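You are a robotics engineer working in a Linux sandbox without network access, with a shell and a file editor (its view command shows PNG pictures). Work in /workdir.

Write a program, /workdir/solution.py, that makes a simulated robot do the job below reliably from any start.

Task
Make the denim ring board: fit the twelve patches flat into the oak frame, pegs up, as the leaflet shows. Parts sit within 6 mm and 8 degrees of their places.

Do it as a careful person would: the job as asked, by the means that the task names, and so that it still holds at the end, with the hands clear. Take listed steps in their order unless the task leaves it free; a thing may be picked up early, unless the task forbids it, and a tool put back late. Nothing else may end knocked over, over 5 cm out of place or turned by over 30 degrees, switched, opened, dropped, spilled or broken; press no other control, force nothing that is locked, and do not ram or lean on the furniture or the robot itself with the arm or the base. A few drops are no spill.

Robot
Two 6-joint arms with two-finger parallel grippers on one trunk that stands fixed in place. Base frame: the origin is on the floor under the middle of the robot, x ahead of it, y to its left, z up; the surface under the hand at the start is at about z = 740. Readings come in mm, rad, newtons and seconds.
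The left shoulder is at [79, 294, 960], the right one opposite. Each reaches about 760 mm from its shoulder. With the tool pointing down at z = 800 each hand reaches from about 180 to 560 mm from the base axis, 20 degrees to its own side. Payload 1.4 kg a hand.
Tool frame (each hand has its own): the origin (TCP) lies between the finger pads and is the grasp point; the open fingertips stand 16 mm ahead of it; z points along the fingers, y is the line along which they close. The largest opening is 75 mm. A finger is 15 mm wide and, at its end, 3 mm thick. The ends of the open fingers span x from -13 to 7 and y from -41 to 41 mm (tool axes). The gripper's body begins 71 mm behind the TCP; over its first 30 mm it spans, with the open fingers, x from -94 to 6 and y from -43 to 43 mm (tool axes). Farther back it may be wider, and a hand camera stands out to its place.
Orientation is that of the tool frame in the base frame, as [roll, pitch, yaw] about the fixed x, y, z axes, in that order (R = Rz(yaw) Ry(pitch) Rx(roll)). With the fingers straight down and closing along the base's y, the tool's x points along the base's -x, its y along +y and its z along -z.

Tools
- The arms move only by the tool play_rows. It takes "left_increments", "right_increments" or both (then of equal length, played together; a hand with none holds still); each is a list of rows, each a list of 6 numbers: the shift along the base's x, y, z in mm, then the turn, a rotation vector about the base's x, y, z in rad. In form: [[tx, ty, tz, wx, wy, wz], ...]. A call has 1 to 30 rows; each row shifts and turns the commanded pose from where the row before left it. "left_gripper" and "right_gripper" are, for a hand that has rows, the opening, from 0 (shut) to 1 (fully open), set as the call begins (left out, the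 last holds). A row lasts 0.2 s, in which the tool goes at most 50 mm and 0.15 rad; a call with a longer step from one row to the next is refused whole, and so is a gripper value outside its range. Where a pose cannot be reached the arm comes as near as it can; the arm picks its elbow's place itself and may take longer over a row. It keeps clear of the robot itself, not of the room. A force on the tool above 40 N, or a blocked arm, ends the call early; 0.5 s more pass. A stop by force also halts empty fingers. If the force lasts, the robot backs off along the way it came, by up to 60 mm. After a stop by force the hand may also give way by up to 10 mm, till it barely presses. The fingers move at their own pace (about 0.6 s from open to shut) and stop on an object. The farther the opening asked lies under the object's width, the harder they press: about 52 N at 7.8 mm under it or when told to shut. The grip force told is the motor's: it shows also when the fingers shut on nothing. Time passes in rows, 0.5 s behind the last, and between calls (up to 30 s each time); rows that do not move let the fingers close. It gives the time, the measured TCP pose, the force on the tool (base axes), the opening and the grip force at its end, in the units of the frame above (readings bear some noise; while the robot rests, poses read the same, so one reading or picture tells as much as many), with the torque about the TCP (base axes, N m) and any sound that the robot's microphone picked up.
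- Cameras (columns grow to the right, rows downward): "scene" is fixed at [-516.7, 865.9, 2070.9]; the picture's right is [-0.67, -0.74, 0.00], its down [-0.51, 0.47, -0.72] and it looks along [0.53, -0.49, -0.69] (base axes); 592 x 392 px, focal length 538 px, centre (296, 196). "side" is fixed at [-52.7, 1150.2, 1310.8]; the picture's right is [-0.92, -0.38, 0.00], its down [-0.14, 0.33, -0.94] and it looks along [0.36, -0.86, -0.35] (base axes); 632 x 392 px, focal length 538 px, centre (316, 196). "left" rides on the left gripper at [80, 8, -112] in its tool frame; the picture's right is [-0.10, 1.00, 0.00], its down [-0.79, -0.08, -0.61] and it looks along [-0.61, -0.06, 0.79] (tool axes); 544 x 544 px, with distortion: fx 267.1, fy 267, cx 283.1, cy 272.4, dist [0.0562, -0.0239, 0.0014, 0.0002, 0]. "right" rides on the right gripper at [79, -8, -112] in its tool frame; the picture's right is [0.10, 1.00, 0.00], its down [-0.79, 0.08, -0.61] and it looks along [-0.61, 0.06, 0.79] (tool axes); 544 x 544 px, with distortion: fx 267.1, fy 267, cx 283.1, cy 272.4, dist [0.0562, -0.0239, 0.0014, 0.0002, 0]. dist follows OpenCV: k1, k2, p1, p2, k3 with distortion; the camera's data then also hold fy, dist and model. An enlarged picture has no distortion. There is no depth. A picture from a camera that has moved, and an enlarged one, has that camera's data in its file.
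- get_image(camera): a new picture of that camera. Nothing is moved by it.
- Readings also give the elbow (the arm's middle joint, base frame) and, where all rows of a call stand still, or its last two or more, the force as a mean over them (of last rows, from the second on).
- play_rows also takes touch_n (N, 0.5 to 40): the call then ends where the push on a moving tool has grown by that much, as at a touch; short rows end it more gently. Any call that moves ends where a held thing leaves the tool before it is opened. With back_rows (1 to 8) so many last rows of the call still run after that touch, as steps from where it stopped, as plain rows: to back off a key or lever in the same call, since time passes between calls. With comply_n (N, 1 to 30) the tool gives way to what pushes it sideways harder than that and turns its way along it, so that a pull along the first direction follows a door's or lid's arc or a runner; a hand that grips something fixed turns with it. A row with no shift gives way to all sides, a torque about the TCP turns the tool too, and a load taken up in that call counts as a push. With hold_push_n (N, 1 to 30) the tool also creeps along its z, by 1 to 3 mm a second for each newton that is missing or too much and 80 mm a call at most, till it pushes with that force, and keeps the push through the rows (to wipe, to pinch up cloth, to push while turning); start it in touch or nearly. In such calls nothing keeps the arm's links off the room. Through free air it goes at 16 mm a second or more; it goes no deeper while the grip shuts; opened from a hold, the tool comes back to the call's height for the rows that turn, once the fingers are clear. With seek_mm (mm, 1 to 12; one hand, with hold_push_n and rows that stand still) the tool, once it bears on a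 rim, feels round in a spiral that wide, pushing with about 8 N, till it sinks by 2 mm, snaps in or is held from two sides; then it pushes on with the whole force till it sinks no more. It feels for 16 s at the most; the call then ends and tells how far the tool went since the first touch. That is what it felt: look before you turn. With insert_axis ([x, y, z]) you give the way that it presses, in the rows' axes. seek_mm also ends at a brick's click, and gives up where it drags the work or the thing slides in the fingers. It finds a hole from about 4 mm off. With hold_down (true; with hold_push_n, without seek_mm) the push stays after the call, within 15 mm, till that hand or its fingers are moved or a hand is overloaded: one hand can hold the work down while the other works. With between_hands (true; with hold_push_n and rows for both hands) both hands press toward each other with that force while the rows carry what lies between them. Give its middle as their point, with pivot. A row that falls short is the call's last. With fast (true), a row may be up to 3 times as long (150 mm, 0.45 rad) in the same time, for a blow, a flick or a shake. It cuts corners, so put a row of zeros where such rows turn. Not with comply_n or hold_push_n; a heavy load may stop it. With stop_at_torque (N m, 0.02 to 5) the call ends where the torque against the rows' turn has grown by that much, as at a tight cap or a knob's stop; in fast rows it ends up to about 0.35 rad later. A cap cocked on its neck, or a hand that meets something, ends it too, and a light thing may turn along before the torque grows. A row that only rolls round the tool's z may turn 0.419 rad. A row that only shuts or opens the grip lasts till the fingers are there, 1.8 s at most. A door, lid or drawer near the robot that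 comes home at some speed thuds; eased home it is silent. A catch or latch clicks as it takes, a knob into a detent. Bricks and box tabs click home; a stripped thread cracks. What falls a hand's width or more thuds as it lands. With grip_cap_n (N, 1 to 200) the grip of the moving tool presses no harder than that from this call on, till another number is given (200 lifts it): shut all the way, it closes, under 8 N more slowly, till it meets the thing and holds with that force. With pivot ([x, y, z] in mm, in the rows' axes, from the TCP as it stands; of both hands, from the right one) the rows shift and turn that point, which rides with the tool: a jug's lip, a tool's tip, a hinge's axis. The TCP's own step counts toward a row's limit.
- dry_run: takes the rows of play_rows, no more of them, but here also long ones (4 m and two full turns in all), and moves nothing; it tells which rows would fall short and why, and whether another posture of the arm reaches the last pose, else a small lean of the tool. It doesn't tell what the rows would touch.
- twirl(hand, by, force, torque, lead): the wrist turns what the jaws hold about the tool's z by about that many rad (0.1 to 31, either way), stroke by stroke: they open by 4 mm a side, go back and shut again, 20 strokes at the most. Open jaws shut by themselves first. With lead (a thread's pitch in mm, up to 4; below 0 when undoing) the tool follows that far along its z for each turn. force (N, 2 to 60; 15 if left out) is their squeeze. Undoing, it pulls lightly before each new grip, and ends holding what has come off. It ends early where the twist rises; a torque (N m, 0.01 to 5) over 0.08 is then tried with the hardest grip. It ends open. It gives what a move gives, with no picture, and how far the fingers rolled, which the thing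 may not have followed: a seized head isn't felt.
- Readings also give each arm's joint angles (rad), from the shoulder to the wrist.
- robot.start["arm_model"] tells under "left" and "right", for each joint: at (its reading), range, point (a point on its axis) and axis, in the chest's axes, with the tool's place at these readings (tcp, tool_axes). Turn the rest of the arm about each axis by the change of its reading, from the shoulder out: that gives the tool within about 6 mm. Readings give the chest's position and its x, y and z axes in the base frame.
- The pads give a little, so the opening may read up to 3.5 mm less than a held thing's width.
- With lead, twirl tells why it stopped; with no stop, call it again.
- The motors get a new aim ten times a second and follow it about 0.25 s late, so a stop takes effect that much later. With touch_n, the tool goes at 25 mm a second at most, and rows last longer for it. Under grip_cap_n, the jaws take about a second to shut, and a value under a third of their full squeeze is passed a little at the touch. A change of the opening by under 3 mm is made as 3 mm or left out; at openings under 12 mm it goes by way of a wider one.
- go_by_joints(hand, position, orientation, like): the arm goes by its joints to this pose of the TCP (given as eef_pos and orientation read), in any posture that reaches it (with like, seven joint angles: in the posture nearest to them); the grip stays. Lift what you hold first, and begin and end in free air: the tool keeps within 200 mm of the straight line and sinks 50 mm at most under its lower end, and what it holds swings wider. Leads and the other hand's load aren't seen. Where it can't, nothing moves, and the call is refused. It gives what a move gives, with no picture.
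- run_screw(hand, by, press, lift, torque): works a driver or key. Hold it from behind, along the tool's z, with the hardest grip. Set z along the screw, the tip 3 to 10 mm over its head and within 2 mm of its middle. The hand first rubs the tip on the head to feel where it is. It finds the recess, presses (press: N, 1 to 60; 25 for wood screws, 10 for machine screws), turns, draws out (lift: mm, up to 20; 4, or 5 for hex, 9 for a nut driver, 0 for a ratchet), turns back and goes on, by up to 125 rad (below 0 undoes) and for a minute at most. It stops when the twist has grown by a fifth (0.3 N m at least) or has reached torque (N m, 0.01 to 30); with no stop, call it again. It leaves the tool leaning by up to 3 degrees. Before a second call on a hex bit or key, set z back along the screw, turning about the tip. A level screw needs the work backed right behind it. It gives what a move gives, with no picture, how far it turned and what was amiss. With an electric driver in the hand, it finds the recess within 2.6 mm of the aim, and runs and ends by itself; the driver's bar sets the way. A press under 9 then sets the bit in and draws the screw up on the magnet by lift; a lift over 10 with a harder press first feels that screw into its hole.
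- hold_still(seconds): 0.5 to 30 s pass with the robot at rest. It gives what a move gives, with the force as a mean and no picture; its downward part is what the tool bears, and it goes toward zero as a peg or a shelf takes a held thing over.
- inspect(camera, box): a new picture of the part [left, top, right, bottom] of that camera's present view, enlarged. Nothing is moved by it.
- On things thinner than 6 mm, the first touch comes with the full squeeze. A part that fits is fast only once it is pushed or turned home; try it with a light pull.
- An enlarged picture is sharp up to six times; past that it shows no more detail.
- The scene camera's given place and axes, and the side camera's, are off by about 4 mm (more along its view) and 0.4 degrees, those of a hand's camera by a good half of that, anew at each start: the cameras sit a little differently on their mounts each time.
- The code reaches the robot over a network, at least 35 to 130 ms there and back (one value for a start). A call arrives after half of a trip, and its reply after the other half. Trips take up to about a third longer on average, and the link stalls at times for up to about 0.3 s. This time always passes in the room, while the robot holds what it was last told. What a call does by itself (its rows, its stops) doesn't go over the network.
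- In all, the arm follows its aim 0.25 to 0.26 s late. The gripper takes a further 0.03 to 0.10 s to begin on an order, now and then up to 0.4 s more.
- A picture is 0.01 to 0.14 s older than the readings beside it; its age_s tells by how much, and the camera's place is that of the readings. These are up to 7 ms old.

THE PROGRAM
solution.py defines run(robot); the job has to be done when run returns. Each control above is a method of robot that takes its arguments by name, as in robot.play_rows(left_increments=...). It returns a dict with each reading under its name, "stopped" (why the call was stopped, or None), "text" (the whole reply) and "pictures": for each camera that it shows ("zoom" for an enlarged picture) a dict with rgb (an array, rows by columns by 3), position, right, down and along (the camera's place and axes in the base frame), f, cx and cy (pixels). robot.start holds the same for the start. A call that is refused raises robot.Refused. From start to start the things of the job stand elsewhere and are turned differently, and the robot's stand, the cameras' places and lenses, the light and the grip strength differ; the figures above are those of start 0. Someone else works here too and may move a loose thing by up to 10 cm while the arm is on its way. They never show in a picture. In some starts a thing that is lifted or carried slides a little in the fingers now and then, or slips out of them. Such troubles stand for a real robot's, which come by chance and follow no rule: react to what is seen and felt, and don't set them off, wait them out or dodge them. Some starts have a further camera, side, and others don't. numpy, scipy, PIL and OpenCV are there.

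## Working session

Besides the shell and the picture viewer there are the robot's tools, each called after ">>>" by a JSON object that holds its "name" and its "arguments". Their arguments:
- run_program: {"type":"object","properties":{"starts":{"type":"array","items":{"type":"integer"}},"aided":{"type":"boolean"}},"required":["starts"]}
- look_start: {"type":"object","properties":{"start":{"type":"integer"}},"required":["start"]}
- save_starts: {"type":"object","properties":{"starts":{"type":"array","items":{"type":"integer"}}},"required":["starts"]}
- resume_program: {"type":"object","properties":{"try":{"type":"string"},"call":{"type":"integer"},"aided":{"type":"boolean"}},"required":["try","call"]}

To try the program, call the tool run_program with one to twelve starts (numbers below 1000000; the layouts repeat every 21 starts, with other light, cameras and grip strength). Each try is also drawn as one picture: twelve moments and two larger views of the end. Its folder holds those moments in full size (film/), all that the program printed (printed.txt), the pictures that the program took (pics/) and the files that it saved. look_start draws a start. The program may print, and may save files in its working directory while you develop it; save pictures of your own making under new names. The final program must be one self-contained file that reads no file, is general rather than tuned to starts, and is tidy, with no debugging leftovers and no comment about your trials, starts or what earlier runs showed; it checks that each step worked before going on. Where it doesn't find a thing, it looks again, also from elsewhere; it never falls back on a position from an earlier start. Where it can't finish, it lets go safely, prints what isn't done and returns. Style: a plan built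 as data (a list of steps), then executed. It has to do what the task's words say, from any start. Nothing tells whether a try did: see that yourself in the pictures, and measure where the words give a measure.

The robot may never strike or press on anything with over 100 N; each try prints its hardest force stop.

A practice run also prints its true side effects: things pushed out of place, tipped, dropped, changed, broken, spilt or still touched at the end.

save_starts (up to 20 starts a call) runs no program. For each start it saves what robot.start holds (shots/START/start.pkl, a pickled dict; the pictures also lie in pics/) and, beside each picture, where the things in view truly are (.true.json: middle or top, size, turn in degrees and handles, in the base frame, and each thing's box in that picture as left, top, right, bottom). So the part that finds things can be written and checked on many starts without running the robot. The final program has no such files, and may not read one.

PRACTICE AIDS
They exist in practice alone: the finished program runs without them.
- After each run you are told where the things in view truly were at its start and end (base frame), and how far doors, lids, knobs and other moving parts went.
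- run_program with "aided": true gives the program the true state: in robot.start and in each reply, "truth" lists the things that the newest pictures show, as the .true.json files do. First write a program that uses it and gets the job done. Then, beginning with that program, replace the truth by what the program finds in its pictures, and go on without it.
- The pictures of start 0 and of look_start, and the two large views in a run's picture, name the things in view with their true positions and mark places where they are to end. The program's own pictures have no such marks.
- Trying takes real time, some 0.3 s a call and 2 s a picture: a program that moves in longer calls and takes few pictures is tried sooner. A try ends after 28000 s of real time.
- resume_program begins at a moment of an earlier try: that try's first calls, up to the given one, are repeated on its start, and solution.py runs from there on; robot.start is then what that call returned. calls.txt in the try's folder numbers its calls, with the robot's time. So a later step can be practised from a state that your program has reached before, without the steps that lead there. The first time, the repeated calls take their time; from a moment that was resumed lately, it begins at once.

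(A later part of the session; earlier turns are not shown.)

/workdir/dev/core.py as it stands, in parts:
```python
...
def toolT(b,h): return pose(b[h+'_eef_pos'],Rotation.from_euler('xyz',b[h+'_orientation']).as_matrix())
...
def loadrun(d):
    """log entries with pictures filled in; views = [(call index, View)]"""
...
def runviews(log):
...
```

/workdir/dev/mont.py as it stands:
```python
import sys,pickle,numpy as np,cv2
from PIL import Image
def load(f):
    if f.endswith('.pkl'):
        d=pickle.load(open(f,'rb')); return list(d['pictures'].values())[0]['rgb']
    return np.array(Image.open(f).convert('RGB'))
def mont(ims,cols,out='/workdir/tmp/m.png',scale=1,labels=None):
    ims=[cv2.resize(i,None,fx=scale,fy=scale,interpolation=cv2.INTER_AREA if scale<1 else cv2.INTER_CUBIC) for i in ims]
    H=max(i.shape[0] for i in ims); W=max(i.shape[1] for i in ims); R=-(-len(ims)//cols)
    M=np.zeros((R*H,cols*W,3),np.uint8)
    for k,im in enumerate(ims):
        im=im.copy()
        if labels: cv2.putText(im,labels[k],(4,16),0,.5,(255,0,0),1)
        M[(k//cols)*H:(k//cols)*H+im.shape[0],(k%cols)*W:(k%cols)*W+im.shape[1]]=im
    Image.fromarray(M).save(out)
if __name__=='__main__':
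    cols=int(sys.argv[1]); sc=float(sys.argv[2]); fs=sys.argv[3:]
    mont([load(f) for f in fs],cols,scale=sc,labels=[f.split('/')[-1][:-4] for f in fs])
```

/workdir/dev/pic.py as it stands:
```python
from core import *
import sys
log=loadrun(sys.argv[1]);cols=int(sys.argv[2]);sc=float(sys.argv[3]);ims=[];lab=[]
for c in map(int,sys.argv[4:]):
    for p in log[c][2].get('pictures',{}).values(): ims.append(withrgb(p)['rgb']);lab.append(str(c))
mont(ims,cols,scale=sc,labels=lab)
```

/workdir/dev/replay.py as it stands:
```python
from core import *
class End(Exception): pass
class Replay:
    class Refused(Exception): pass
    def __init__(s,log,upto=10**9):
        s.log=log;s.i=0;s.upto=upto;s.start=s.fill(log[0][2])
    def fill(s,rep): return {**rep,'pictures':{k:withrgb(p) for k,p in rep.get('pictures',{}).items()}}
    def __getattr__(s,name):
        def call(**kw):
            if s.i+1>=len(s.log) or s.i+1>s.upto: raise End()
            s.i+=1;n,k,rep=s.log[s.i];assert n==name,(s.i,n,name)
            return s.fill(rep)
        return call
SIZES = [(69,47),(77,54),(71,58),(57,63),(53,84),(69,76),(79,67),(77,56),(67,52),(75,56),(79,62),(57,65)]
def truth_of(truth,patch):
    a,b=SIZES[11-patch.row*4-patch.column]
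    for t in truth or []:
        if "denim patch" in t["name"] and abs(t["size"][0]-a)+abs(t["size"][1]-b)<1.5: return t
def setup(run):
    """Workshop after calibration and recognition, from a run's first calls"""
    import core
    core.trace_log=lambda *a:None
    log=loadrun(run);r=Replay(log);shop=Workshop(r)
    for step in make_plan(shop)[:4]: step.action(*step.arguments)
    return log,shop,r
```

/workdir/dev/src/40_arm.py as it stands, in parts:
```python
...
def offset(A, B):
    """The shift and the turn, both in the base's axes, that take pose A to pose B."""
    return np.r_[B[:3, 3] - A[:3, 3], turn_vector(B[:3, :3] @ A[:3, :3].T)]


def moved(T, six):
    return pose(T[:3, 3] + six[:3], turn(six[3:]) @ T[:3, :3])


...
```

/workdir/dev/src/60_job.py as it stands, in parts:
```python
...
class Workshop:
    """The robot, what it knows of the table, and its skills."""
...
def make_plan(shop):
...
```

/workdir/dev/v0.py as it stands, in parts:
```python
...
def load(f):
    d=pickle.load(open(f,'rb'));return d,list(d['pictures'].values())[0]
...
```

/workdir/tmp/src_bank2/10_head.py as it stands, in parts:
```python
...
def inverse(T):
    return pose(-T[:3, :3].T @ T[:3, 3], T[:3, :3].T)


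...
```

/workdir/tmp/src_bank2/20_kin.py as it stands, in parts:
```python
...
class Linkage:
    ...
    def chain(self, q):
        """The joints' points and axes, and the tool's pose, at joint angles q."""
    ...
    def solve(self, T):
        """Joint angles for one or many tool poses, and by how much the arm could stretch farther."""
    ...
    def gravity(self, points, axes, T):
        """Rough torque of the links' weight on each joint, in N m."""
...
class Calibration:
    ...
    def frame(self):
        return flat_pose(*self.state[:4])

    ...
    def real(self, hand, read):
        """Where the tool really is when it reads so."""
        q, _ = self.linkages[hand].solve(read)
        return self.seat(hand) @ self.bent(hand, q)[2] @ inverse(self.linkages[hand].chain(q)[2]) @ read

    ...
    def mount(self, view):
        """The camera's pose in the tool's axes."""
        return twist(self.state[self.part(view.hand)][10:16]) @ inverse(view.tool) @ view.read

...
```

View /workdir/tmp/m.png

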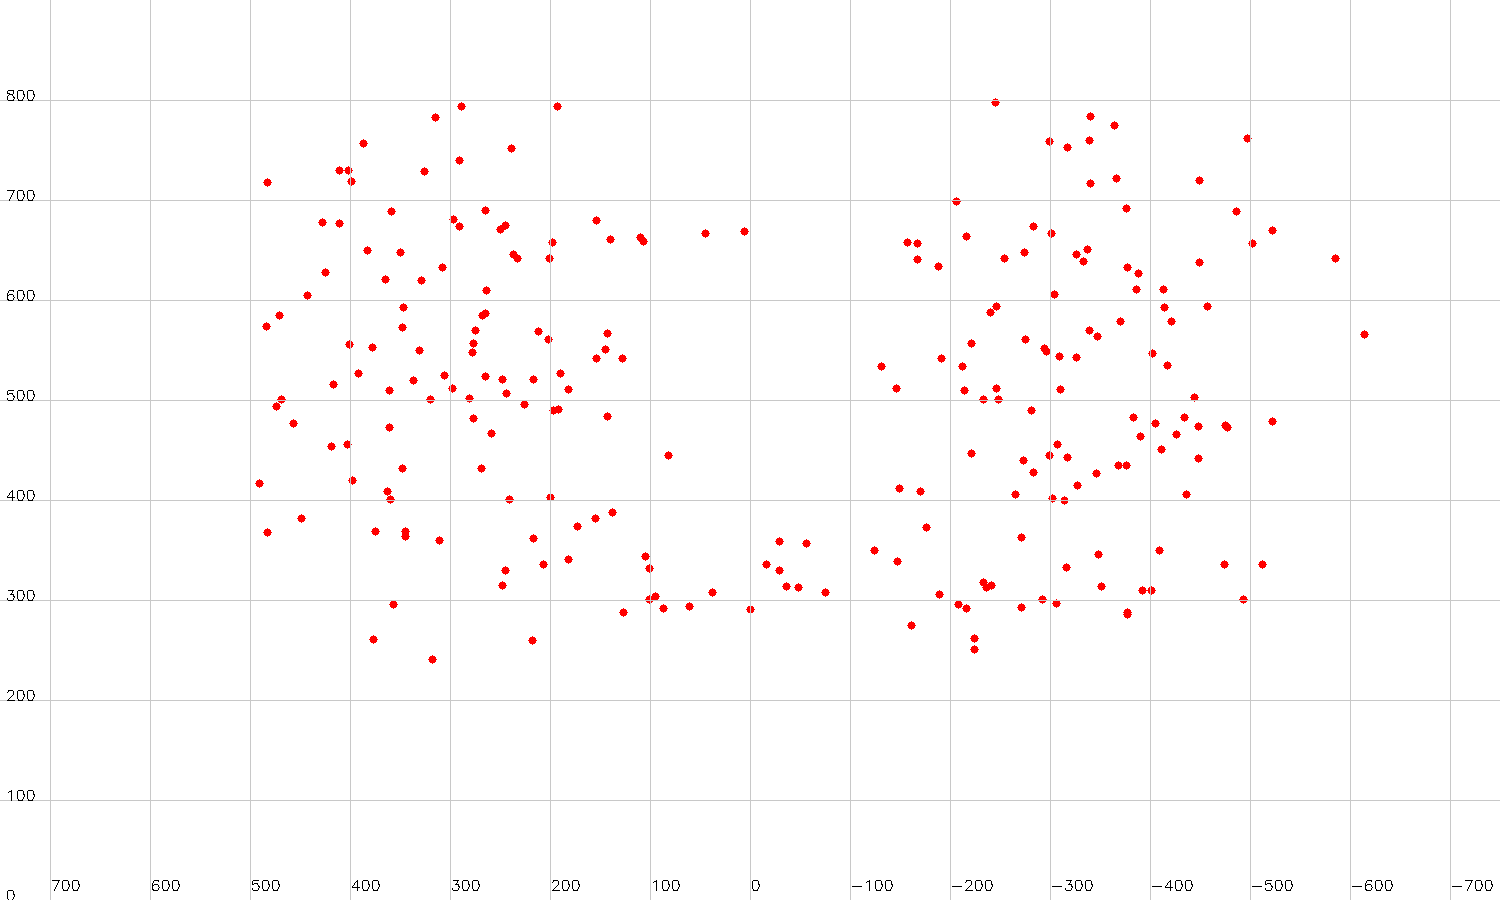

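```bash
cd /workdir/dev; python3 - <<'E'
from replay import *
log=loadrun('025_start5')
vs=runviews(log)
print([(v.call,v.hand) for v in vs])
ims=[v.rgb.astype('uint8') for v in vs[:6]]
mont(ims,3,scale=0.9,labels=[str(v.call) for v in vs[:6]])
import shutil; shutil.copy('/workdir/tmp/m.png','/workdir/tmp/m2.png')
E
```

```text
[(5, 'left'), (8, 'left'), (11, 'left'), (14, 'left'), (17, 'left'), (20, 'left'), (24, 'right'), (27, 'right'), (30, 'right'), (33, 'right'), (36, 'right'), (39, 'right'), (42, 'right'), (45, 'right'), (48, 'right'), (51, 'right'), (54, 'right'), (58, 'left'), (61, 'left'), (64, 'left'), (67, 'left'), (70, 'left'), (73, 'left'), (76, 'left'), (79, 'left'), (82, 'left'), (85, 'left'), (88, 'left'), (92, 'right'), (95, 'right'), (98, 'right'), (102, 'left'), (105, 'left'), (108, 'left'), (112, 'right'), (115, 'right'), (118, 'right')]
```

View /workdir/tmp/m2.png

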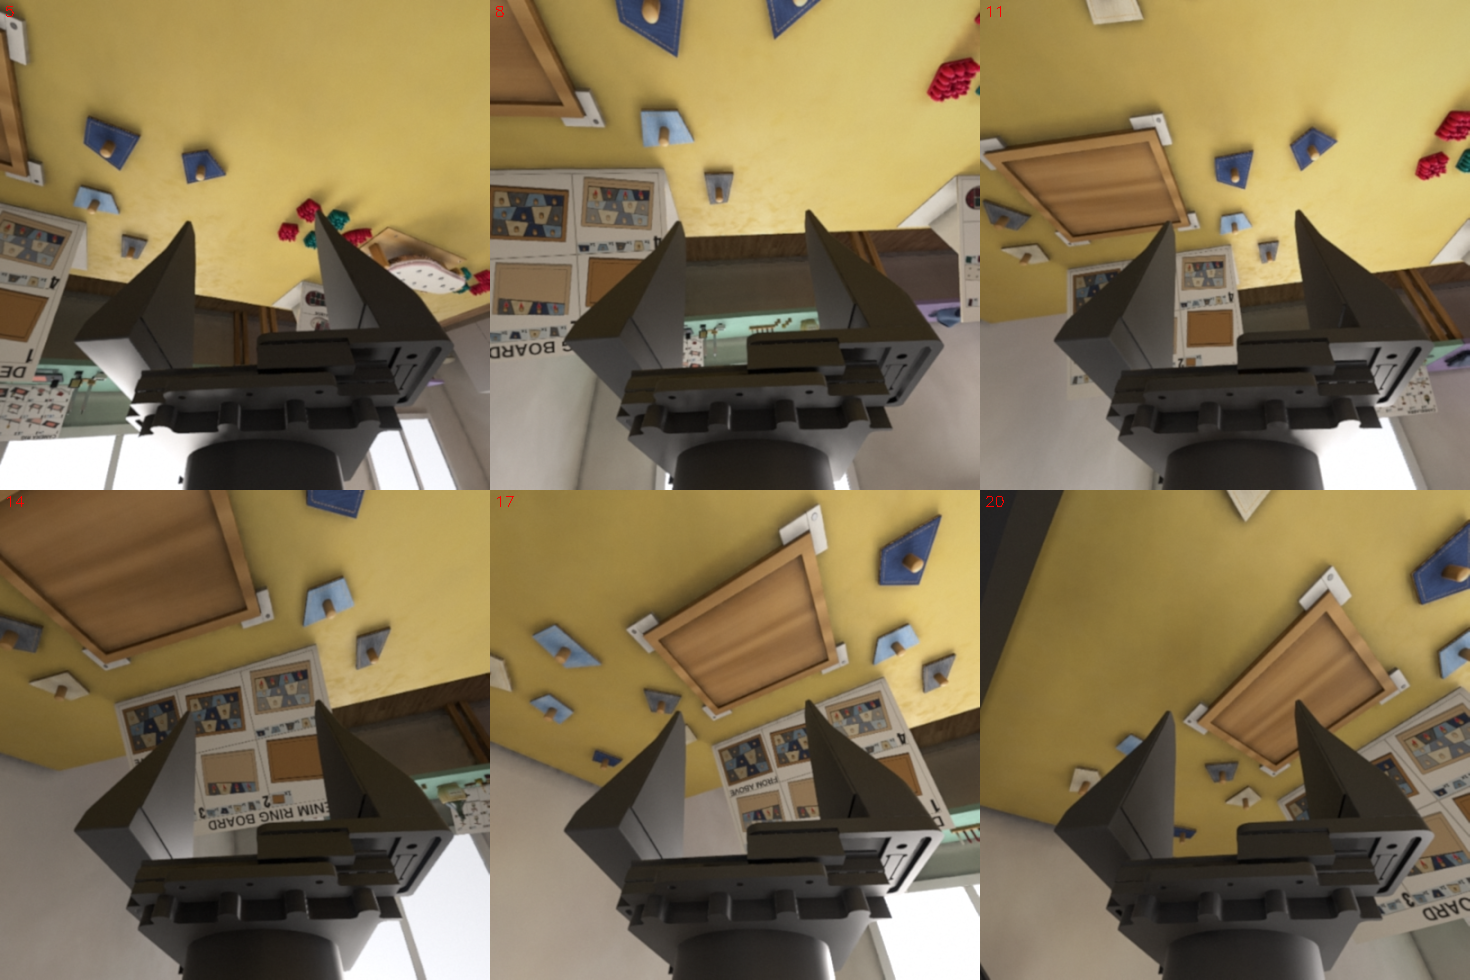

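```bash
cd /workdir; grep -n "carry\|SHORT\|trouble\|STOP" runs/025_start13/trace.txt | cut -c1-170 | tail -42; for s in 0 6 8 11 14; do echo == $s; grep -B6 "SHORT" runs/025_start$s/trace.txt | grep "carry\|SHORT" | cut -c1-170 | head -8; done
```

```text
5:70 carry grey #0 cost 2.4 left hd -10 tilt 15 from [448.8 405.3 740.1 -60.0] to [320.0 220.0]
7:83 carry grey #0 cost 1.1 right hd 50 tilt 30 from [320.8 219.9 740.1 -75.0] to frame
15:112 carry pale #3 DRAG cost 12.9 right bank -16 way [-65.3 18.0 0.0] from [756.9 -491.6 740.1 165.0]
20:123 carry pale #3 cost 9.0 right hd -10 tilt 46 from [701.7 -498.6 740.1 162.0] to [280.0 20.0]
22:137 carry pale #3 cost 2.5 left hd -60 tilt 35 from [278.7 20.5 740.1 -123.2] to frame
32:175 carry dark #2 cost 3.5 left hd 20 tilt 25 from [607.4 337.2 740.1 25.0] to [320.0 220.0]
34:189 carry dark #2 cost 1.8 right hd 80 tilt 35 from [320.6 220.2 740.1 -29.7] to frame
42:221 carry cream #1 cost 8.3 right hd -5 tilt 52 from [752.7 -331.6 740.1 -165.0] to [440.0 -300.0]
44:235 carry cream #1 cost 1.0 right hd -20 tilt 30 from [440.1 -300.3 740.1 -140.1] to frame
57:274 carry pale #4 cost 2.4 right hd 105 tilt 20 from [306.5 -227.0 740.1 70.0] to frame
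66:307 carry grey #7 cost 0.8 left hd 25 tilt 25 from [554.8 220.2 740.1 -20.0] to frame
74:336 carry dark #5 cost 3.5 left hd -70 tilt 40 from [421.7 273.4 740.1 -140.0] to frame
82:366 carry cream #6 cost 0.8 right hd -55 tilt 25 from [444.0 -407.5 740.1 165.0] to frame
99:412 carry cream #8 cost 0.0 right hd 45 tilt 15 from [349.0 -56.4 740.1 -55.0] to frame
108:444 carry dark #11 cost 4.8 right hd -105 tilt 25 from [539.5 -295.2 740.1 55.0] to frame
111:455 SHORT  row 2 (row 2: the arm can't take that pose from this posture; short by 9.0 mm and 0.105 rad)
112:456 SHORT  row 1 (row 1: the arm can't take that pose from this posture; short by 13.0 mm and 0.105 rad)
115:460 SHORT  row 1 (row 1: joint 4 at its end (1 is at the shoulder); short by 7.0 mm and 0.052 rad)
118:464 SHORT  row 1 (row 1: joint 4 at its end (1 is at the shoulder); short by 8.0 mm and 0.052 rad)
121:468 SHORT  row 1 (row 1: joint 4 at its end (1 is at the shoulder); short by 7.0 mm and 0.052 rad)
123:472 SHORT  row 1 (row 1: joint 4 at its end (1 is at the shoulder); short by 8.0 mm and 0.035 rad)
126:480 SHORT  row 6 (row 6: the arm can't take that pose from this posture; short by 4.0 mm and 0.0 rad)
129:484 SHORT  row 6 (row 6: the arm can't take that pose from this posture; short by 5.0 mm and 0.0 rad)
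132:488 SHORT  row 1 (row 1: the arm can't take that pose from this posture; short by 8.0 mm and 0.017 rad)
134:492 SHORT  row 1 (row 1: the arm can't take that pose from this posture; short by 10.0 mm and 0.017 rad)
136:496 SHORT  row 1 (row 1: the arm can't take that pose from this posture; short by 10.0 mm and 0.017 rad)
138:500 SHORT  row 1 (row 1: the arm can't take that pose from this posture; short by 8.0 mm and 0.017 rad)
142:508 SHORT  row 4 (row 4: the arm can't take that pose from this posture; short by 5.0 mm and 0.0 rad)
145:512 SHORT  row 6 (row 6: the arm can't take that pose from this posture; short by 6.0 mm and 0.0 rad)
147:516 SHORT  row 1 (row 1: the arm can't take that pose from this posture; short by 8.0 mm and 0.017 rad)
149:520 SHORT  row 1 (row 1: the arm can't take that pose from this posture; short by 9.0 mm and 0.017 rad)
151:524 SHORT  row 1 (row 1: the arm can't take that pose from this posture; short by 8.0 mm and 0.017 rad)
153:528 SHORT  row 1 (row 1: the arm can't take that pose from this posture; short by 11.0 mm and 0.035 rad)
156:536 trouble dark patch 4 of row 3 the patch keeps catching on an edge
157:538 SHORT  row 2 (row 2: the arm can't take that pose from this posture; short by 12.0 mm and 0.0 rad)
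158:539 SHORT  row 2 (row 2: the arm can't take that pose from this posture; short by 11.0 mm and 0.0 rad)
159:539 carry dark #11 cost 0.1 left hd -35 tilt 15 from [468.9 8.0 758.6 -92.6] to frame
161:609 trouble dark patch 4 of row 3 the dark patch 4 of row 3 is not to be seen
== 0
419 carry dark #11 cost 3.8 right hd 110 tilt 25 from [499.7 -235.9 740.0 40.0] to frame
427 SHORT  row 20 (row 20: joint 4 at its end (1 is at the shoulder); short by 11.0 mm and 0.087 rad)
428 SHORT  row 1 (row 1: joint 4 at its end (1 is at the shoulder); short by 3.0 mm and 0.035 rad)
432 SHORT  row 1 (row 1: joint 4 at its end (1 is at the shoulder); short by 4.0 mm and 0.017 rad)
436 SHORT  row 1 (row 1: joint 4 at its end (1 is at the shoulder); short by 8.0 mm and 0.017 rad)
== 6
479 carry grey #9 cost 3.7 right hd 85 tilt 25 from [564.0 -280.6 740.0 30.0] to frame
496 SHORT  row 3 (row 3: joint 4 at its end (1 is at the shoulder); short by 3.0 mm and 0.0 rad)
504 SHORT  row 3 (row 3: joint 4 at its end (1 is at the shoulder); short by 4.0 mm and 0.0 rad)
== 8
382 carry cream #8 cost 1.1 left hd -70 tilt 25 from [393.8 197.2 740.1 -125.0] to frame
404 SHORT  row 6 (row 6: the arm can't take that pose from this posture; short by 3.0 mm and 0.0 rad)
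408 SHORT  row 5 (row 5: the arm can't take that pose from this posture; short by 6.0 mm and 0.0 rad)
== 11
430 carry dark #11 cost 1.5 right hd 75 tilt 25 from [549.5 -217.3 740.1 -40.0] to frame
446 SHORT  row 1 (row 1: the arm can't take that pose from this posture; short by 6.0 mm and 0.0 rad)
450 SHORT  row 1 (row 1: the arm can't take that pose from this posture; short by 9.0 mm and 0.0 rad)
454 SHORT  row 1 (row 1: the arm can't take that pose from this posture; short by 8.0 mm and 0.0 rad)
458 SHORT  row 1 (row 1: the arm can't take that pose from this posture; short by 6.0 mm and 0.0 rad)
466 SHORT  row 10 (row 10: the arm can't take that pose from this posture; short by 3.0 mm and 0.0 rad)
470 SHORT  row 6 (row 6: the arm can't take that pose from this posture; short by 6.0 mm and 0.0 rad)
474 SHORT  row 2 (row 2: the arm can't take that pose from this posture; short by 11.0 mm and 0.0 rad)
== 14
515 SHORT  row 2 (row 2: the arm can't take that pose from this posture; short by 4.0 mm and 0.017 rad)
```

```bash
cd /workdir; awk '$1>=395' runs/025_start14/trace.txt | cut -c1-170 | head -70
```

```text
395 seat #3 [0.3 1.2 0.0][0.2 -0.5 -0.2] TRUE[1.0 1.2 9.0 46.0 0.0 0.0]
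396 seat #2 [0.0 1.0 0.0][-0.2 -0.0 0.0] TRUE[0.3 2.0 9.0 46.0 0.0 0.0]
397 seat #1 [2.0 1.1 0.0][-0.1 -0.1 -0.1] TRUE[1.7 1.2 9.0 46.0 0.0 0.0]
398 seat #4 [0.5 1.8 0.0][-0.2 -0.1 0.4] TRUE[-0.0 3.1 9.0 46.0 0.0 0.0]
399 seat #7 [-0.3 2.1 0.0][-0.0 -0.2 0.0] TRUE[-0.0 3.2 9.0 46.0 0.0 0.0]
400 seat #5 [1.8 1.9 0.0][-0.1 -0.1 0.4] TRUE[1.7 3.0 9.0 46.0 0.0 0.0]
401 seat #6 [2.0 2.0 0.0][-0.3 -0.0 -0.0] TRUE[2.3 2.6 9.0 46.0 0.0 0.0]
401 carry cream #8 cost 8.4 left hd -25 tilt 52 from [683.0 5.3 739.7 30.0] to [320.0 -100.0]
408 at peg [0.2 -0.0 0.9] lag 6 F[6.5 -2.5 -0.4]
416 carry cream #8 cost 0.2 right hd 60 tilt 15 from [320.9 -99.0 739.7 -24.9] to frame
423 at peg [0.2 -0.4 0.3] lag 7 F[1.2 -0.1 1.3]
424 way [-5.5 -3.8][0.5 3.0][6.2]
429 sight #8 [-4.8 -2.8 56.6][-7.4 0.4 0.7] TRUE[-5.0 0.1 62.0 107.0 1.0 8.0]
433 sight #8 [-5.5 -2.8 23.6][-8.0 0.0 -0.7] TRUE[-6.0 0.1 28.0 74.0 -1.0 8.0]
437 sight #8 [-5.6 -2.2 4.6][-7.9 0.0 -0.6] TRUE[-6.0 1.1 9.0 55.0 -1.0 8.0]
441 sight #8 [0.2 3.7 0.9][-0.9 1.5 0.3] TRUE[-0.0 5.1 9.0 49.0 0.0 2.0]
446 seat #8 [0.6 3.4 0.0][-0.1 0.3 0.3] TRUE[-0.0 4.1 9.0 46.0 0.0 0.0]
446 carry dark #11 cost 1.5 right hd -95 tilt 15 from [315.6 -397.0 739.7 75.0] to frame
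452 at peg [0.1 -0.8 -0.3] lag 7 F[2.0 -3.2 -1.1]
453 way [5.5 -2.5][-0.5 3.0][6.1]
458 sight #11 [12.9 2.0 58.4][-7.5 -0.6 -0.4] TRUE[12.1 5.3 63.0 106.0 -1.0 7.0]
462 sight #11 [5.7 -6.0 19.2][-8.7 -0.4 0.6] TRUE[4.1 -2.7 22.0 66.0 0.0 9.0]
466 sight #11 [3.2 -2.7 22.9][-7.8 0.3 -0.0] TRUE[2.1 0.3 26.0 70.0 0.0 8.0]
470 sight #11 [2.2 0.1 7.2][-7.2 0.5 0.0] TRUE[0.1 2.3 10.0 54.0 0.0 7.0]
475 sight #11 [1.9 3.8 2.3][-0.2 -0.9 0.1] TRUE[0.1 4.3 9.0 47.0 0.0 1.0]
480 seat #11 [-0.3 2.8 0.0][-0.0 -0.5 0.2] TRUE[0.1 4.3 9.0 46.0 0.0 0.0]
480 carry pale #10 cost 1.8 left hd -60 tilt 25 from [590.4 262.4 739.7 -165.0] to frame
487 at peg [0.6 0.8 0.0] lag 8 F[-10.5 -0.1 0.3]
488 way [6.5 -2.5][-1.5 2.8][6.0]
493 sight #10 [1.7 4.6 52.0][-8.7 -0.7 -0.4] TRUE[1.3 7.7 56.0 102.0 0.0 9.0]
497 sight #10 [6.1 -8.3 23.3][-8.1 -0.2 0.3] TRUE[6.3 -5.3 28.0 73.0 0.0 8.0]
501 sight #10 [8.0 -3.5 17.5][-7.9 0.2 -0.2] TRUE[8.3 -0.3 23.0 67.0 0.0 8.0]
505 sight #10 [7.3 -4.2 5.3][-8.1 0.1 -0.0] TRUE[7.3 -1.3 11.0 55.0 0.0 8.0]
510 sight #10 [-2.9 3.3 9.1][1.2 -1.3 1.0] TRUE[-3.7 2.7 17.0 57.0 1.0 2.0]
514 sight #10 [-9.8 -4.3 27.5][-0.4 0.3 0.9] TRUE[-9.7 -4.3 36.0 74.0 1.0 0.0]
515 SHORT  row 2 (row 2: the arm can't take that pose from this posture; short by 4.0 mm and 0.017 rad)
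518 sight #10 [5.8 7.9 39.5][-5.7 0.4 -0.4] TRUE[5.3 9.7 46.0 88.0 0.0 6.0]
522 sight #10 [3.1 -0.6 23.0][-8.1 -0.3 -0.3] TRUE[3.3 2.7 28.0 73.0 0.0 8.0]
526 sight #10 [5.9 -1.8 17.8][-8.3 -0.2 0.2] TRUE[5.3 1.7 23.0 68.0 0.0 8.0]
530 sight #10 [5.9 -3.1 5.3][-8.3 -0.3 0.2] TRUE[5.3 -0.3 10.0 55.0 0.0 8.0]
535 sight #10 [-5.7 3.3 9.7][1.3 -0.7 1.0] TRUE[-5.7 2.7 18.0 57.0 1.0 1.0]
539 sight #10 [-9.4 -2.9 27.9][0.0 0.6 0.9] TRUE[-9.7 -3.3 37.0 74.0 1.0 0.0]
543 sight #10 [17.1 3.8 15.0][-7.7 0.2 -0.6] TRUE[17.3 6.7 20.0 65.0 -1.0 8.0]
547 sight #10 [-1.2 -3.2 23.4][-7.4 -0.3 -0.2] TRUE[-1.7 -0.3 29.0 73.0 0.0 8.0]
551 sight #10 [7.0 3.6 19.2][-8.2 0.1 0.0] TRUE[7.3 6.7 24.0 69.0 0.0 8.0]
555 sight #10 [5.6 -6.4 21.9][-8.1 -0.2 0.1] TRUE[5.3 -3.3 27.0 72.0 0.0 8.0]
559 sight #10 [5.6 -6.8 6.0][-7.9 -0.4 0.1] TRUE[5.3 -4.3 11.0 56.0 0.0 8.0]
564 sight #10 [-2.2 2.7 8.2][1.1 -1.4 0.9] TRUE[-2.7 2.7 16.0 56.0 1.0 2.0]
565 trouble pale patch 3 of row 3 the patch keeps catching on an edge
567 carry pale #10 cost 0.0 right hd 30 tilt 15 from [460.9 -46.6 756.9 -89.7] to frame
571 fit share 0.47 n 36
631 trouble pale patch 3 of row 3 the pale patch 3 of row 3 is not to be seen
```

```bash
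cd /workdir/dev; python3 pic.py 025_start14 3 0.9 504 505 509 510 534 535; cat t38.py; python3 t38.py 025_start14 left 497 512
```

```text
from core import *
import sys,re
def go(run,h,a,b):
    log=pickle.load(open(f'/workdir/runs/{run}/log.pk','rb'));C=toolT(log[0][2],h)
    for i,(n,k,r) in enumerate(log):
        if n!='play_rows' or h+'_increments' not in k: continue
        for row in k[h+'_increments']: C=moved(C,np.array(row))
        if r['stopped']: C=toolT(r,h)
        m=re.search(r'as the arm can: (.*)',r['text'])
        if a<=i<=b: o=offset(toolT(r,h),C);print(i,len(k[h+'_increments']),o[:3].round(0),(o[3:]/DEG).round(0),m.group(1)[:110] if m else '',(r['stopped'] or '')[:20])
go(sys.argv[1],sys.argv[2],int(sys.argv[3]),int(sys.argv[4]))
498 12 [ 2. -4. -1.] [ 0. -0.  0.]  
499 2 [ 2. -4. -1.] [ 0. -0.  0.]  
502 8 [ 2. -4. -3.] [ 0. -0.  0.]  
503 2 [ 2. -4. -3.] [ 0. -0.  0.]  
506 30 [-2.  4. -5.] [2. 0. 0.]  
507 2 [-3.  1. -4.] [1. 1. 0.]  
508 2 [-3.  1. -4.] [1. 1. 0.]  
511 6 [ 4. -5.  4.] [-0. -1.  0.]  
512 2 [ 4. -5.  4.] [-0. -1.  0.]  
```

View /workdir/tmp/m.png

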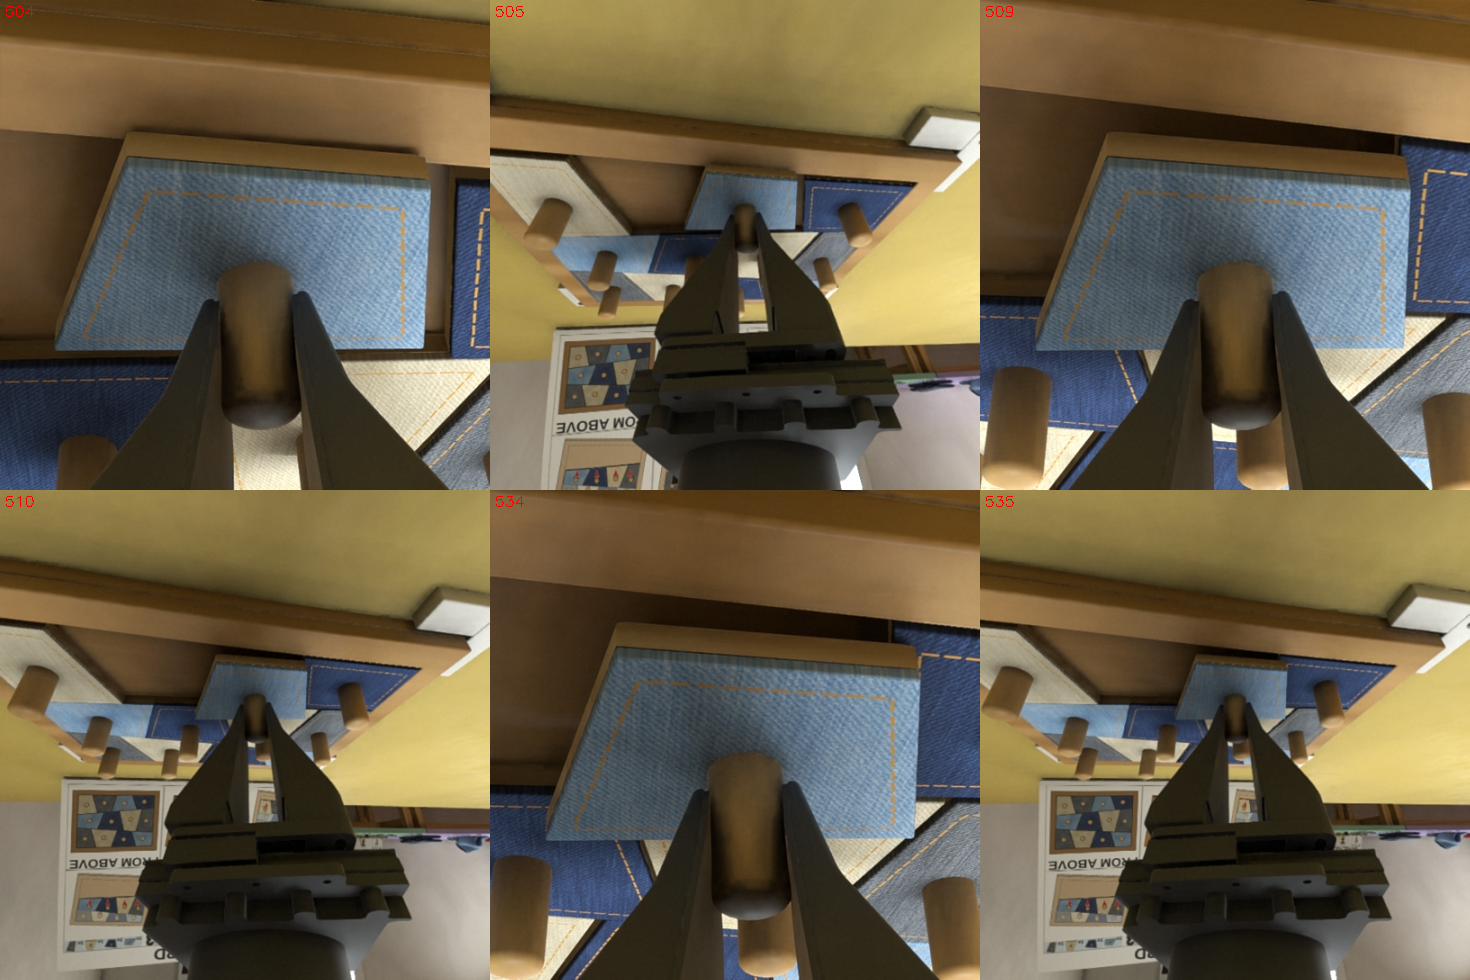

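```bash
cd /workdir/dev; cat > t41.py <<'E'
from core import *
import sys
run,h,a,b=sys.argv[1],sys.argv[2],int(sys.argv[3]),int(sys.argv[4])
log=pickle.load(open(f'/workdir/runs/{run}/log.pk','rb'));C=toolT(log[0][2],h)
for i,(n,k,r) in enumerate(log):
    if n!='play_rows' or h+'_increments' not in k: continue
    rows=[]
    for row in k[h+'_increments']: C=moved(C,np.array(row)); rows.append(C[:3,3].copy())
    if r['stopped'] or 'out of reach' in r['text']: C=toolT(r,h)
    if a<=i<=b:
        print(i,len(rows),'cmd',C[:3,3].round(1),'read',toolT(r,h)[:3,3].round(1),'F',r[h+'_contact_force'],np.round(r[h+'_joint angles'],3))
        if len(rows)>15: print(np.array(rows).round(0).tolist())
E
python3 t41.py 025_start14 left 498 512; python3 t41.py 025_start14 left 523 537
```

```text
498 12 cmd [443.9 -41.9 801.4] read [441.5 -37.7 802.3] F [3.0, -2.1, 0.5] [0.75 1.27 0.   0.51 1.32 1.85 0.95]
499 2 cmd [443.9 -41.9 801.4] read [441.5 -37.6 802.1] F [2.6, -1.9, -0.3] [0.75 1.27 0.   0.51 1.32 1.85 0.95]
502 8 cmd [443.9 -41.9 786.7] read [441.6 -38.2 789.6] F [1.0, -0.6, 1.4] [0.75 1.27 0.   0.56 1.27 1.85 0.95]
503 2 cmd [443.9 -41.9 786.7] read [441.7 -38.1 789.6] F [1.3, -2.2, 0.4] [0.75 1.27 0.   0.56 1.27 1.85 0.95]
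506 30 cmd [454.1 -26.3 781.2] read [456.2 -30.  785.9] F [-0.2, -1.2, 0.2] [0.74 1.06 0.   0.99 0.9  1.93 0.94]
[[446.0, -41.0, 786.0], [448.0, -40.0, 786.0], [450.0, -40.0, 786.0], [453.0, -39.0, 786.0], [455.0, -38.0, 786.0], [457.0, -37.0, 786.0], [459.0, -36.0, 785.0], [461.0, -36.0, 785.0], [459.0, -37.0, 785.0], [457.0, -38.0, 785.0], [455.0, -39.0, 785.0], [453.0, -41.0, 785.0], [452.0, -41.0, 784.0], [450.0, -41.0, 783.0], [449.0, -41.0, 781.0], [449.0, -38.0, 781.0], [450.0, -36.0, 781.0], [450.0, -34.0, 781.0], [451.0, -32.0, 781.0], [451.0, -30.0, 781.0], [452.0, -27.0, 781.0], [452.0, -25.0, 781.0], [453.0, -23.0, 781.0], [453.0, -21.0, 781.0], [456.0, -21.0, 781.0], [458.0, -21.0, 781.0], [460.0, -22.0, 781.0], [458.0, -23.0, 781.0], [456.0, -25.0, 781.0], [454.0, -26.0, 781.0]]
507 2 cmd [450.2 -29.3 781.2] read [453.3 -30.  785.4] F [-1.4, 1.8, -0.8] [0.75 1.06 0.   0.99 0.91 1.94 0.95]
508 2 cmd [450.2 -29.3 781.2] read [453.4 -30.  785.5] F [0.8, -0.2, 0.6] [0.75 1.06 0.   0.99 0.91 1.94 0.95]
511 6 cmd [450.2 -29.3 809.2] read [446.3 -23.9 805.4] F [0.2, 0.3, -1.0] [0.75 1.03 0.   0.96 1.   1.94 0.95]
512 2 cmd [450.2 -29.3 809.2] read [446.2 -23.9 805.2] F [-0.9, 0.5, -1.6] [0.75 1.03 0.   0.96 1.   1.94 0.95]
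523 12 cmd [439.9 -38.3 802.9] read [442.3 -36.9 802.2] F [2.7, -1.8, 0.1] [0.74 1.26 0.   0.52 1.31 1.84 0.95]
524 2 cmd [439.9 -38.3 802.9] read [442.3 -37.  802.3] F [2.7, -2.1, 0.5] [0.74 1.26 0.   0.52 1.31 1.84 0.95]
527 8 cmd [439.9 -38.3 787.8] read [442.4 -37.2 789.2] F [0.7, -0.5, 0.0] [0.74 1.26 0.   0.58 1.25 1.84 0.95]
528 2 cmd [439.9 -38.3 787.8] read [442.4 -37.2 789.3] F [0.5, -0.6, -0.2] [0.74 1.26 0.   0.58 1.25 1.84 0.95]
531 30 cmd [447.  -25.8 782.4] read [454.8 -27.3 785.9] F [2.6, -2.3, 1.7] [0.74 1.06 0.   1.   0.91 1.94 0.94]
[[442.0, -37.0, 788.0], [444.0, -37.0, 787.0], [446.0, -36.0, 787.0], [448.0, -35.0, 787.0], [450.0, -34.0, 787.0], [452.0, -34.0, 787.0], [454.0, -33.0, 786.0], [456.0, -32.0, 786.0], [454.0, -33.0, 786.0], [452.0, -35.0, 786.0], [450.0, -36.0, 786.0], [448.0, -37.0, 786.0], [447.0, -37.0, 785.0], [445.0, -37.0, 784.0], [444.0, -37.0, 782.0], [444.0, -35.0, 782.0], [445.0, -33.0, 782.0], [445.0, -30.0, 782.0], [446.0, -28.0, 782.0], [447.0, -26.0, 782.0], [447.0, -23.0, 782.0], [448.0, -21.0, 782.0], [448.0, -19.0, 782.0], [450.0, -19.0, 782.0], [453.0, -19.0, 782.0], [455.0, -20.0, 782.0], [453.0, -21.0, 782.0], [451.0, -23.0, 782.0], [449.0, -24.0, 782.0], [447.0, -26.0, 782.0]]
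532 1 cmd [445.1 -27.3 782.4] read [453.1 -27.9 785.7] F [1.3, -0.2, 0.9] [0.75 1.06 0.   1.   0.91 1.95 0.94]
533 2 cmd [445.1 -27.3 782.4] read [453.1 -27.9 785.7] F [1.5, 0.1, 1.3] [0.75 1.06 0.   1.   0.91 1.95 0.94]
536 6 cmd [445.1 -27.3 810.4] read [446.8 -24.2 804.9] F [1.5, -0.8, -0.9] [0.75 1.04 0.   0.96 1.   1.95 0.94]
537 2 cmd [445.1 -27.3 810.4] read [447.2 -24.3 805.7] F [-0.7, 0.1, -1.5] [0.75 1.04 0.   0.95 1.01 1.95 0.94]
```

```bash
cd /workdir/dev; cat > t42.py <<'E'
from core import *
import sys,re
run,h,a,b=sys.argv[1],sys.argv[2],int(sys.argv[3]),int(sys.argv[4])
log=pickle.load(open(f'/workdir/runs/{run}/log.pk','rb'))
for l in open(f'/workdir/runs/{run}/trace.txt'):
    w=l.split()
    if w[1]=='sight' and a<=int(w[0])<=b:
        v=[float(x) for x in re.findall(r'-?\d+\.\d',l)]
        r=next(r for n,k,r in log[int(w[0])::-1] if h+'_eef_pos' in r)
        p=np.array(r[h+'_eef_pos'])
        T=toolT(r,h)
        print(w[0],'read-sight',(p-[v[1],-v[0],v[2]]).round(1),'tip',v[3],np.array(r[h+'_joint angles']),'z axis',T[:3,2])
E
python3 t42.py 025_start14 left 490 565; echo; python3 t42.py 025_start14 right 425 480
```

```text
493 read-sight [440.2 -29.2 785.1] tip -8.7 [0.73 1.28 0.   0.34 1.47 1.83 0.93] z axis [ 0.2   0.16 -0.97]
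497 read-sight [445.6 -31.  783.9] tip -8.1 [0.75 1.22 0.   0.58 1.29 1.84 0.96] z axis [ 0.21  0.17 -0.96]
501 read-sight [445.  -29.6 784.6] tip -7.9 [0.75 1.27 0.   0.51 1.32 1.85 0.95] z axis [ 0.22  0.17 -0.96]
505 read-sight [445.9 -30.8 784.3] tip -8.1 [0.75 1.27 0.   0.56 1.27 1.85 0.95] z axis [ 0.22  0.17 -0.96]
510 read-sight [450.1 -32.9 776.4] tip 1.2 [0.75 1.06 0.   0.99 0.91 1.94 0.95] z axis [ 0.37  0.15 -0.92]
514 read-sight [450.5 -33.7 777.7] tip -0.4 [0.75 1.03 0.   0.96 1.   1.94 0.95] z axis [ 0.34  0.17 -0.92]
518 read-sight [443.3 -28.6 784.2] tip -5.7 [0.74 1.25 0.   0.47 1.35 1.88 0.93] z axis [ 0.26  0.17 -0.95]
522 read-sight [444.7 -30.8 784. ] tip -8.1 [0.73 1.24 0.   0.55 1.3  1.84 0.93] z axis [ 0.22  0.16 -0.96]
526 read-sight [444.1 -31.1 784.5] tip -8.3 [0.74 1.26 0.   0.52 1.31 1.84 0.95] z axis [ 0.21  0.17 -0.96]
530 read-sight [445.5 -31.3 784. ] tip -8.3 [0.74 1.26 0.   0.58 1.25 1.84 0.95] z axis [ 0.22  0.16 -0.96]
535 read-sight [449.8 -33.6 776. ] tip 1.3 [0.75 1.06 0.   1.   0.91 1.95 0.94] z axis [ 0.37  0.16 -0.92]
539 read-sight [450.1 -33.7 777.8] tip 0.0 [0.75 1.04 0.   0.95 1.01 1.95 0.94] z axis [ 0.35  0.18 -0.92]
543 read-sight [443.4 -25.  783.3] tip -7.7 [0.75 1.4  0.   0.26 1.43 1.85 0.94] z axis [ 0.22  0.17 -0.96]
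547 read-sight [447.6 -30.5 783. ] tip -7.4 [0.73 1.18 0.   0.67 1.23 1.84 0.93] z axis [ 0.23  0.16 -0.96]
551 read-sight [442.3 -30.  785.2] tip -8.2 [0.74 1.3  0.   0.43 1.36 1.84 0.94] z axis [ 0.22  0.17 -0.96]
555 read-sight [445.8 -31.  784.3] tip -8.1 [0.74 1.22 0.   0.59 1.28 1.84 0.95] z axis [ 0.22  0.16 -0.96]
559 read-sight [446.9 -31.5 783.1] tip -7.9 [0.74 1.22 0.   0.65 1.21 1.84 0.95] z axis [ 0.22  0.16 -0.96]
564 read-sight [450.1 -33.  776.2] tip 1.1 [0.75 1.06 0.   0.99 0.91 1.94 0.94] z axis [ 0.37  0.15 -0.92]

429 read-sight [ 457.  -162.5  781.1] tip -7.4 [0.32 0.7  0.   1.44 0.88 1.59 0.39] z axis [ 0.13  0.02 -0.99]
433 read-sight [ 457.2 -162.3  781.1] tip -8.0 [0.32 0.76 0.   1.46 0.8  1.6  0.41] z axis [ 0.11  0.01 -0.99]
437 read-sight [ 457.  -162.   780.9] tip -7.9 [0.32 0.8  0.   1.49 0.74 1.6  0.41] z axis [ 0.11  0.01 -0.99]
441 read-sight [ 453.5 -163.1  781.2] tip -0.9 [0.31 0.7  0.   1.68 0.52 1.61 0.38] z axis [ 0.24  0.03 -0.97]
458 read-sight [448.7  18.1 778.9] tip -7.5 [ 0.62  1.1   0.    0.7   1.32  1.22 -1.14] z axis [-0.18  0.29 -0.94]
462 read-sight [450.1  18.3 778.4] tip -8.7 [ 0.64  1.14  0.    0.79  1.2   1.2  -1.14] z axis [-0.21  0.3  -0.93]
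466 read-sight [449.9  17.2 778.4] tip -7.8 [ 0.64  1.12  0.    0.8   1.18  1.2  -1.13] z axis [-0.19  0.31 -0.93]
470 read-sight [448.9  17.4 778.1] tip -7.2 [ 0.64  1.14  0.    0.84  1.12  1.2  -1.13] z axis [-0.18  0.31 -0.93]
475 read-sight [444.6  19.4 778.4] tip -0.2 [ 0.67  1.02  0.    1.07  0.91  1.29 -1.1 ] z axis [-0.07  0.3  -0.95]
```

```bash
cd /workdir/dev; cat > t43.py <<'E'
from replay import *
import core,sys
core.trace_log=lambda *a:None
def collect(run):
    log=loadrun(run);r=Replay(log);shop=Workshop(r);cal=shop.calibration
    calls=[];old=cal.learn
    def learn(view,seen,cov): calls.append(r.i);old(view,seen,cov)
    cal.learn=learn
    try:
        for step in make_plan(shop): step.action(*step.arguments)
    except (End,Trouble,AssertionError) as e: print('end',r.i,repr(e))
    out=[]
    for i,(s,seen,cov) in zip(calls,cal.sightings):
        meas=cal.frame@inverse(seen)@inverse(cal.mount(s));pred=cal.real(s.hand,s.tool)
        q=cal.linkages[s.hand].solve(s.tool)[0]
        L=cal.linkages[s.hand]
        out.append((i,s.hand,q,offset(pred,meas),L.gravity(*L.chain(q)),cov,s.tool,meas))
    return out,cal.state
for run in sys.argv[1:]:
    o=collect(run);pickle.dump(o,open(f'/workdir/tmp/res_{run}.pk','wb'))
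E
(python3 t43.py 025_start14 025_start0 025_start4 025_start6 > /workdir/tmp/a.txt 2>&1 &  python3 t43.py 025_start13 025_start11 025_start8 > /workdir/tmp/b.txt 2>&1; wait); cat /workdir/tmp/a.txt /workdir/tmp/b.txt
python3 - <<'E'
import pickle,numpy as np
np.set_printoptions(precision=2,suppress=True,linewidth=200)
o,st=pickle.load(open('/workdir/tmp/res_025_start14.pk','rb'))
for i,h,q,d,g,*_ in o:
    if h=='left': print(i,q,'|',d[:3].round(1),(d[3:]*57.3).round(1),'|',g[1:])
E
```

```text
end 631 Trouble('the pale patch 3 of row 3 is not to be seen')
end 609 Trouble('the dark patch 4 of row 3 is not to be seen')
70 [0.69 0.86 0.62 1.38 1.57 0.  ] | [-1.1  2.3  0. ] [0.1 0.1 0.3] | [12.14  5.47  0.44 -0.    0.  ]
70 [ 0.46  0.97  0.64  1.31  1.15 -1.06] | [ 1.   0.3 -1.7] [ 0.2  0.3 -0.2] | [12.82  5.57  0.36  0.18  0.  ]
70 [ 0.69  0.49  1.71  0.34  1.56 -0.01] | [-1.5 -3.6  5.5] [0.1 0.  0.4] | [ 9.98  5.87  0.95  0.   -0.  ]
70 [0.88 0.94 0.67 1.29 1.91 0.92] | [-5.1  1.8  1.8] [-0.  -0.   0.2] | [12.69  5.6   0.4  -0.15 -0.  ]
70 [0.7  1.04 0.66 1.1  1.58 0.01] | [-2.  -0.9  0.2] [-0.1 -0.1 -0.1] | [13.44  5.83  0.54 -0.    0.  ]
70 [-0.04  0.14  1.42  1.44  1.56 -0.04] | [-2.3  6.3  7.9] [0.5 0.1 0.2] | [ 6.62  5.37  0.22  0.   -0.  ]
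70 [0.2  0.57 1.   1.23 1.58 0.03] | [-0.3  4.2  2.9] [0.2 0.  0.1] | [10.47  5.71  0.53 -0.   -0.  ]
70 [0.5  0.43 1.1  1.44 1.59 0.15] | [-4.7  2.4  5.7] [0.2 0.3 0.3] | [ 9.02  5.37  0.25 -0.01 -0.  ]
70 [ 0.64  0.37  1.39  1.39  1.58 -0.05] | [-2.5  0.   7.2] [0.  0.3 0.2] | [ 8.46  5.28 -0.04 -0.    0.  ]
139 [0.54 1.05 0.9  0.71 1.77 0.29] | [-0.4 -1.5  1.2] [-0.  -0.6 -0.4] | [13.67  6.05  0.77 -0.08  0.  ]
143 [0.53 1.09 0.96 0.61 1.78 0.31] | [2.1 0.2 0.2] [-0.2 -1.2 -0.4] | [13.75  5.93  0.76 -0.09  0.  ]
147 [0.54 1.11 0.93 0.64 1.79 0.31] | [1.7 0.5 0.8] [ 0.  -0.6  0. ] | [13.81  5.93  0.74 -0.09  0.  ]
151 [0.54 1.14 0.94 0.59 1.79 0.32] | [1.9 0.5 0.5] [ 0.  -0.7 -0. ] | [13.86  5.87  0.74 -0.09  0.  ]
155 [0.52 1.13 0.95 0.57 1.76 0.28] | [ 1.5 -1.5 -0.2] [-0.1 -0.8 -0.4] | [13.87  5.89  0.77 -0.08  0.  ]
159 [0.52 1.07 0.88 0.72 1.76 0.28] | [ 0.8 -0.6  0.2] [-0.1 -0.5 -0.3] | [13.75  6.01  0.74 -0.08  0.  ]
172 [0.6  1.09 0.86 0.6  1.67 0.13] | [0.9 0.3 1.4] [-0.1 -0.   0.1] | [14.01  6.21  0.93 -0.04  0.  ]
176 [0.62 1.15 0.88 0.51 1.69 0.13] | [1.1 0.2 1.1] [-0.1  0.2  0. ] | [14.18  6.13  0.94 -0.05  0.  ]
180 [0.62 1.19 0.9  0.46 1.69 0.13] | [ 0.9 -0.6  0.9] [-0.   0.   0.3] | [14.22  6.07  0.94 -0.05  0.  ]
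184 [0.59 1.18 0.9  0.45 1.66 0.11] | [-0.2 -2.   0.7] [-0.1  0.1 -0.2] | [14.22  6.07  0.95 -0.03  0.  ]
188 [0.59 1.11 0.86 0.57 1.66 0.1 ] | [-0.3 -1.9  0.9] [-0.1  0.1 -0.1] | [14.07  6.19  0.94 -0.03  0.  ]
493 [0.73 1.28 0.35 1.46 1.83 0.93] | [ 3.2  1.5 -3.4] [ 0.   0.3 -0.1] | [13.73  5.3   0.07 -0.11  0.  ]
497 [0.75 1.22 0.59 1.29 1.84 0.96] | [ 0.3  0.9 -1.3] [0.1 0.2 0.1] | [13.64  5.38  0.06 -0.11  0.  ]
501 [0.75 1.26 0.52 1.31 1.85 0.95] | [ 0.  -0.2 -2.5] [ 0.   0.2 -0.2] | [13.77  5.38  0.06 -0.12  0.  ]
505 [0.75 1.27 0.57 1.26 1.85 0.95] | [-0.1  0.4 -1.9] [ 0.   0.2 -0.1] | [13.78  5.38  0.06 -0.12  0.  ]
510 [0.75 1.06 1.   0.91 1.94 0.95] | [-4.8 -0.4  2.2] [ 0.1 -0.1  0.4] | [13.12  5.44  0.28 -0.16  0.  ]
514 [0.75 1.03 0.97 1.   1.94 0.95] | [-5.  -0.3  2. ] [ 0.2 -0.1  0.3] | [13.01  5.45  0.22 -0.16  0.  ]
518 [0.74 1.24 0.47 1.35 1.88 0.93] | [ 0.2 -0.5 -2.8] [ 0.1  0.2 -0.2] | [13.75  5.41  0.11 -0.13  0.  ]
522 [0.73 1.23 0.56 1.29 1.84 0.93] | [ 0.7  0.6 -2. ] [ 0.   0.2 -0. ] | [13.71  5.39  0.07 -0.11  0.  ]
526 [0.74 1.26 0.53 1.31 1.84 0.95] | [ 1.3  0.9 -2.4] [0.1 0.2 0. ] | [13.76  5.38  0.06 -0.11  0.  ]
530 [0.74 1.26 0.58 1.25 1.84 0.95] | [ 0.3  1.  -2. ] [0.  0.2 0. ] | [13.76  5.38  0.07 -0.11  0.  ]
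535 [0.75 1.06 1.   0.91 1.95 0.94] | [-4.6 -0.4  2.4] [ 0.1 -0.1  0.4] | [13.1   5.43  0.27 -0.16  0.  ]
539 [0.75 1.04 0.96 1.   1.95 0.95] | [-4.4 -0.1  2.2] [ 0.2 -0.1  0.3] | [13.02  5.45  0.22 -0.17  0.  ]
543 [0.75 1.37 0.31 1.4  1.85 0.94] | [-0.1 -3.1 -1.2] [-0.   0.2 -0.2] | [13.99  5.35  0.07 -0.12  0.  ]
547 [0.73 1.18 0.67 1.23 1.85 0.93] | [-1.5 -0.5 -1. ] [ 0.1  0.1 -0. ] | [13.55  5.41  0.09 -0.12  0.  ]
551 [0.74 1.3  0.44 1.36 1.84 0.94] | [ 2.   1.  -3.2] [ 0.1  0.3 -0.1] | [13.86  5.37  0.07 -0.12  0.  ]
555 [0.75 1.22 0.59 1.28 1.84 0.95] | [ 0.2  0.7 -1.7] [0.1 0.2 0.1] | [13.66  5.39  0.07 -0.12  0.  ]
559 [0.74 1.22 0.66 1.21 1.84 0.95] | [-0.3  0.4 -1.2] [0.1 0.1 0.1] | [13.65  5.39  0.08 -0.11  0.  ]
564 [0.75 1.06 1.   0.9  1.94 0.94] | [-4.7 -0.6  2.2] [ 0.1 -0.1  0.4] | [13.12  5.44  0.28 -0.16  0.  ]
```

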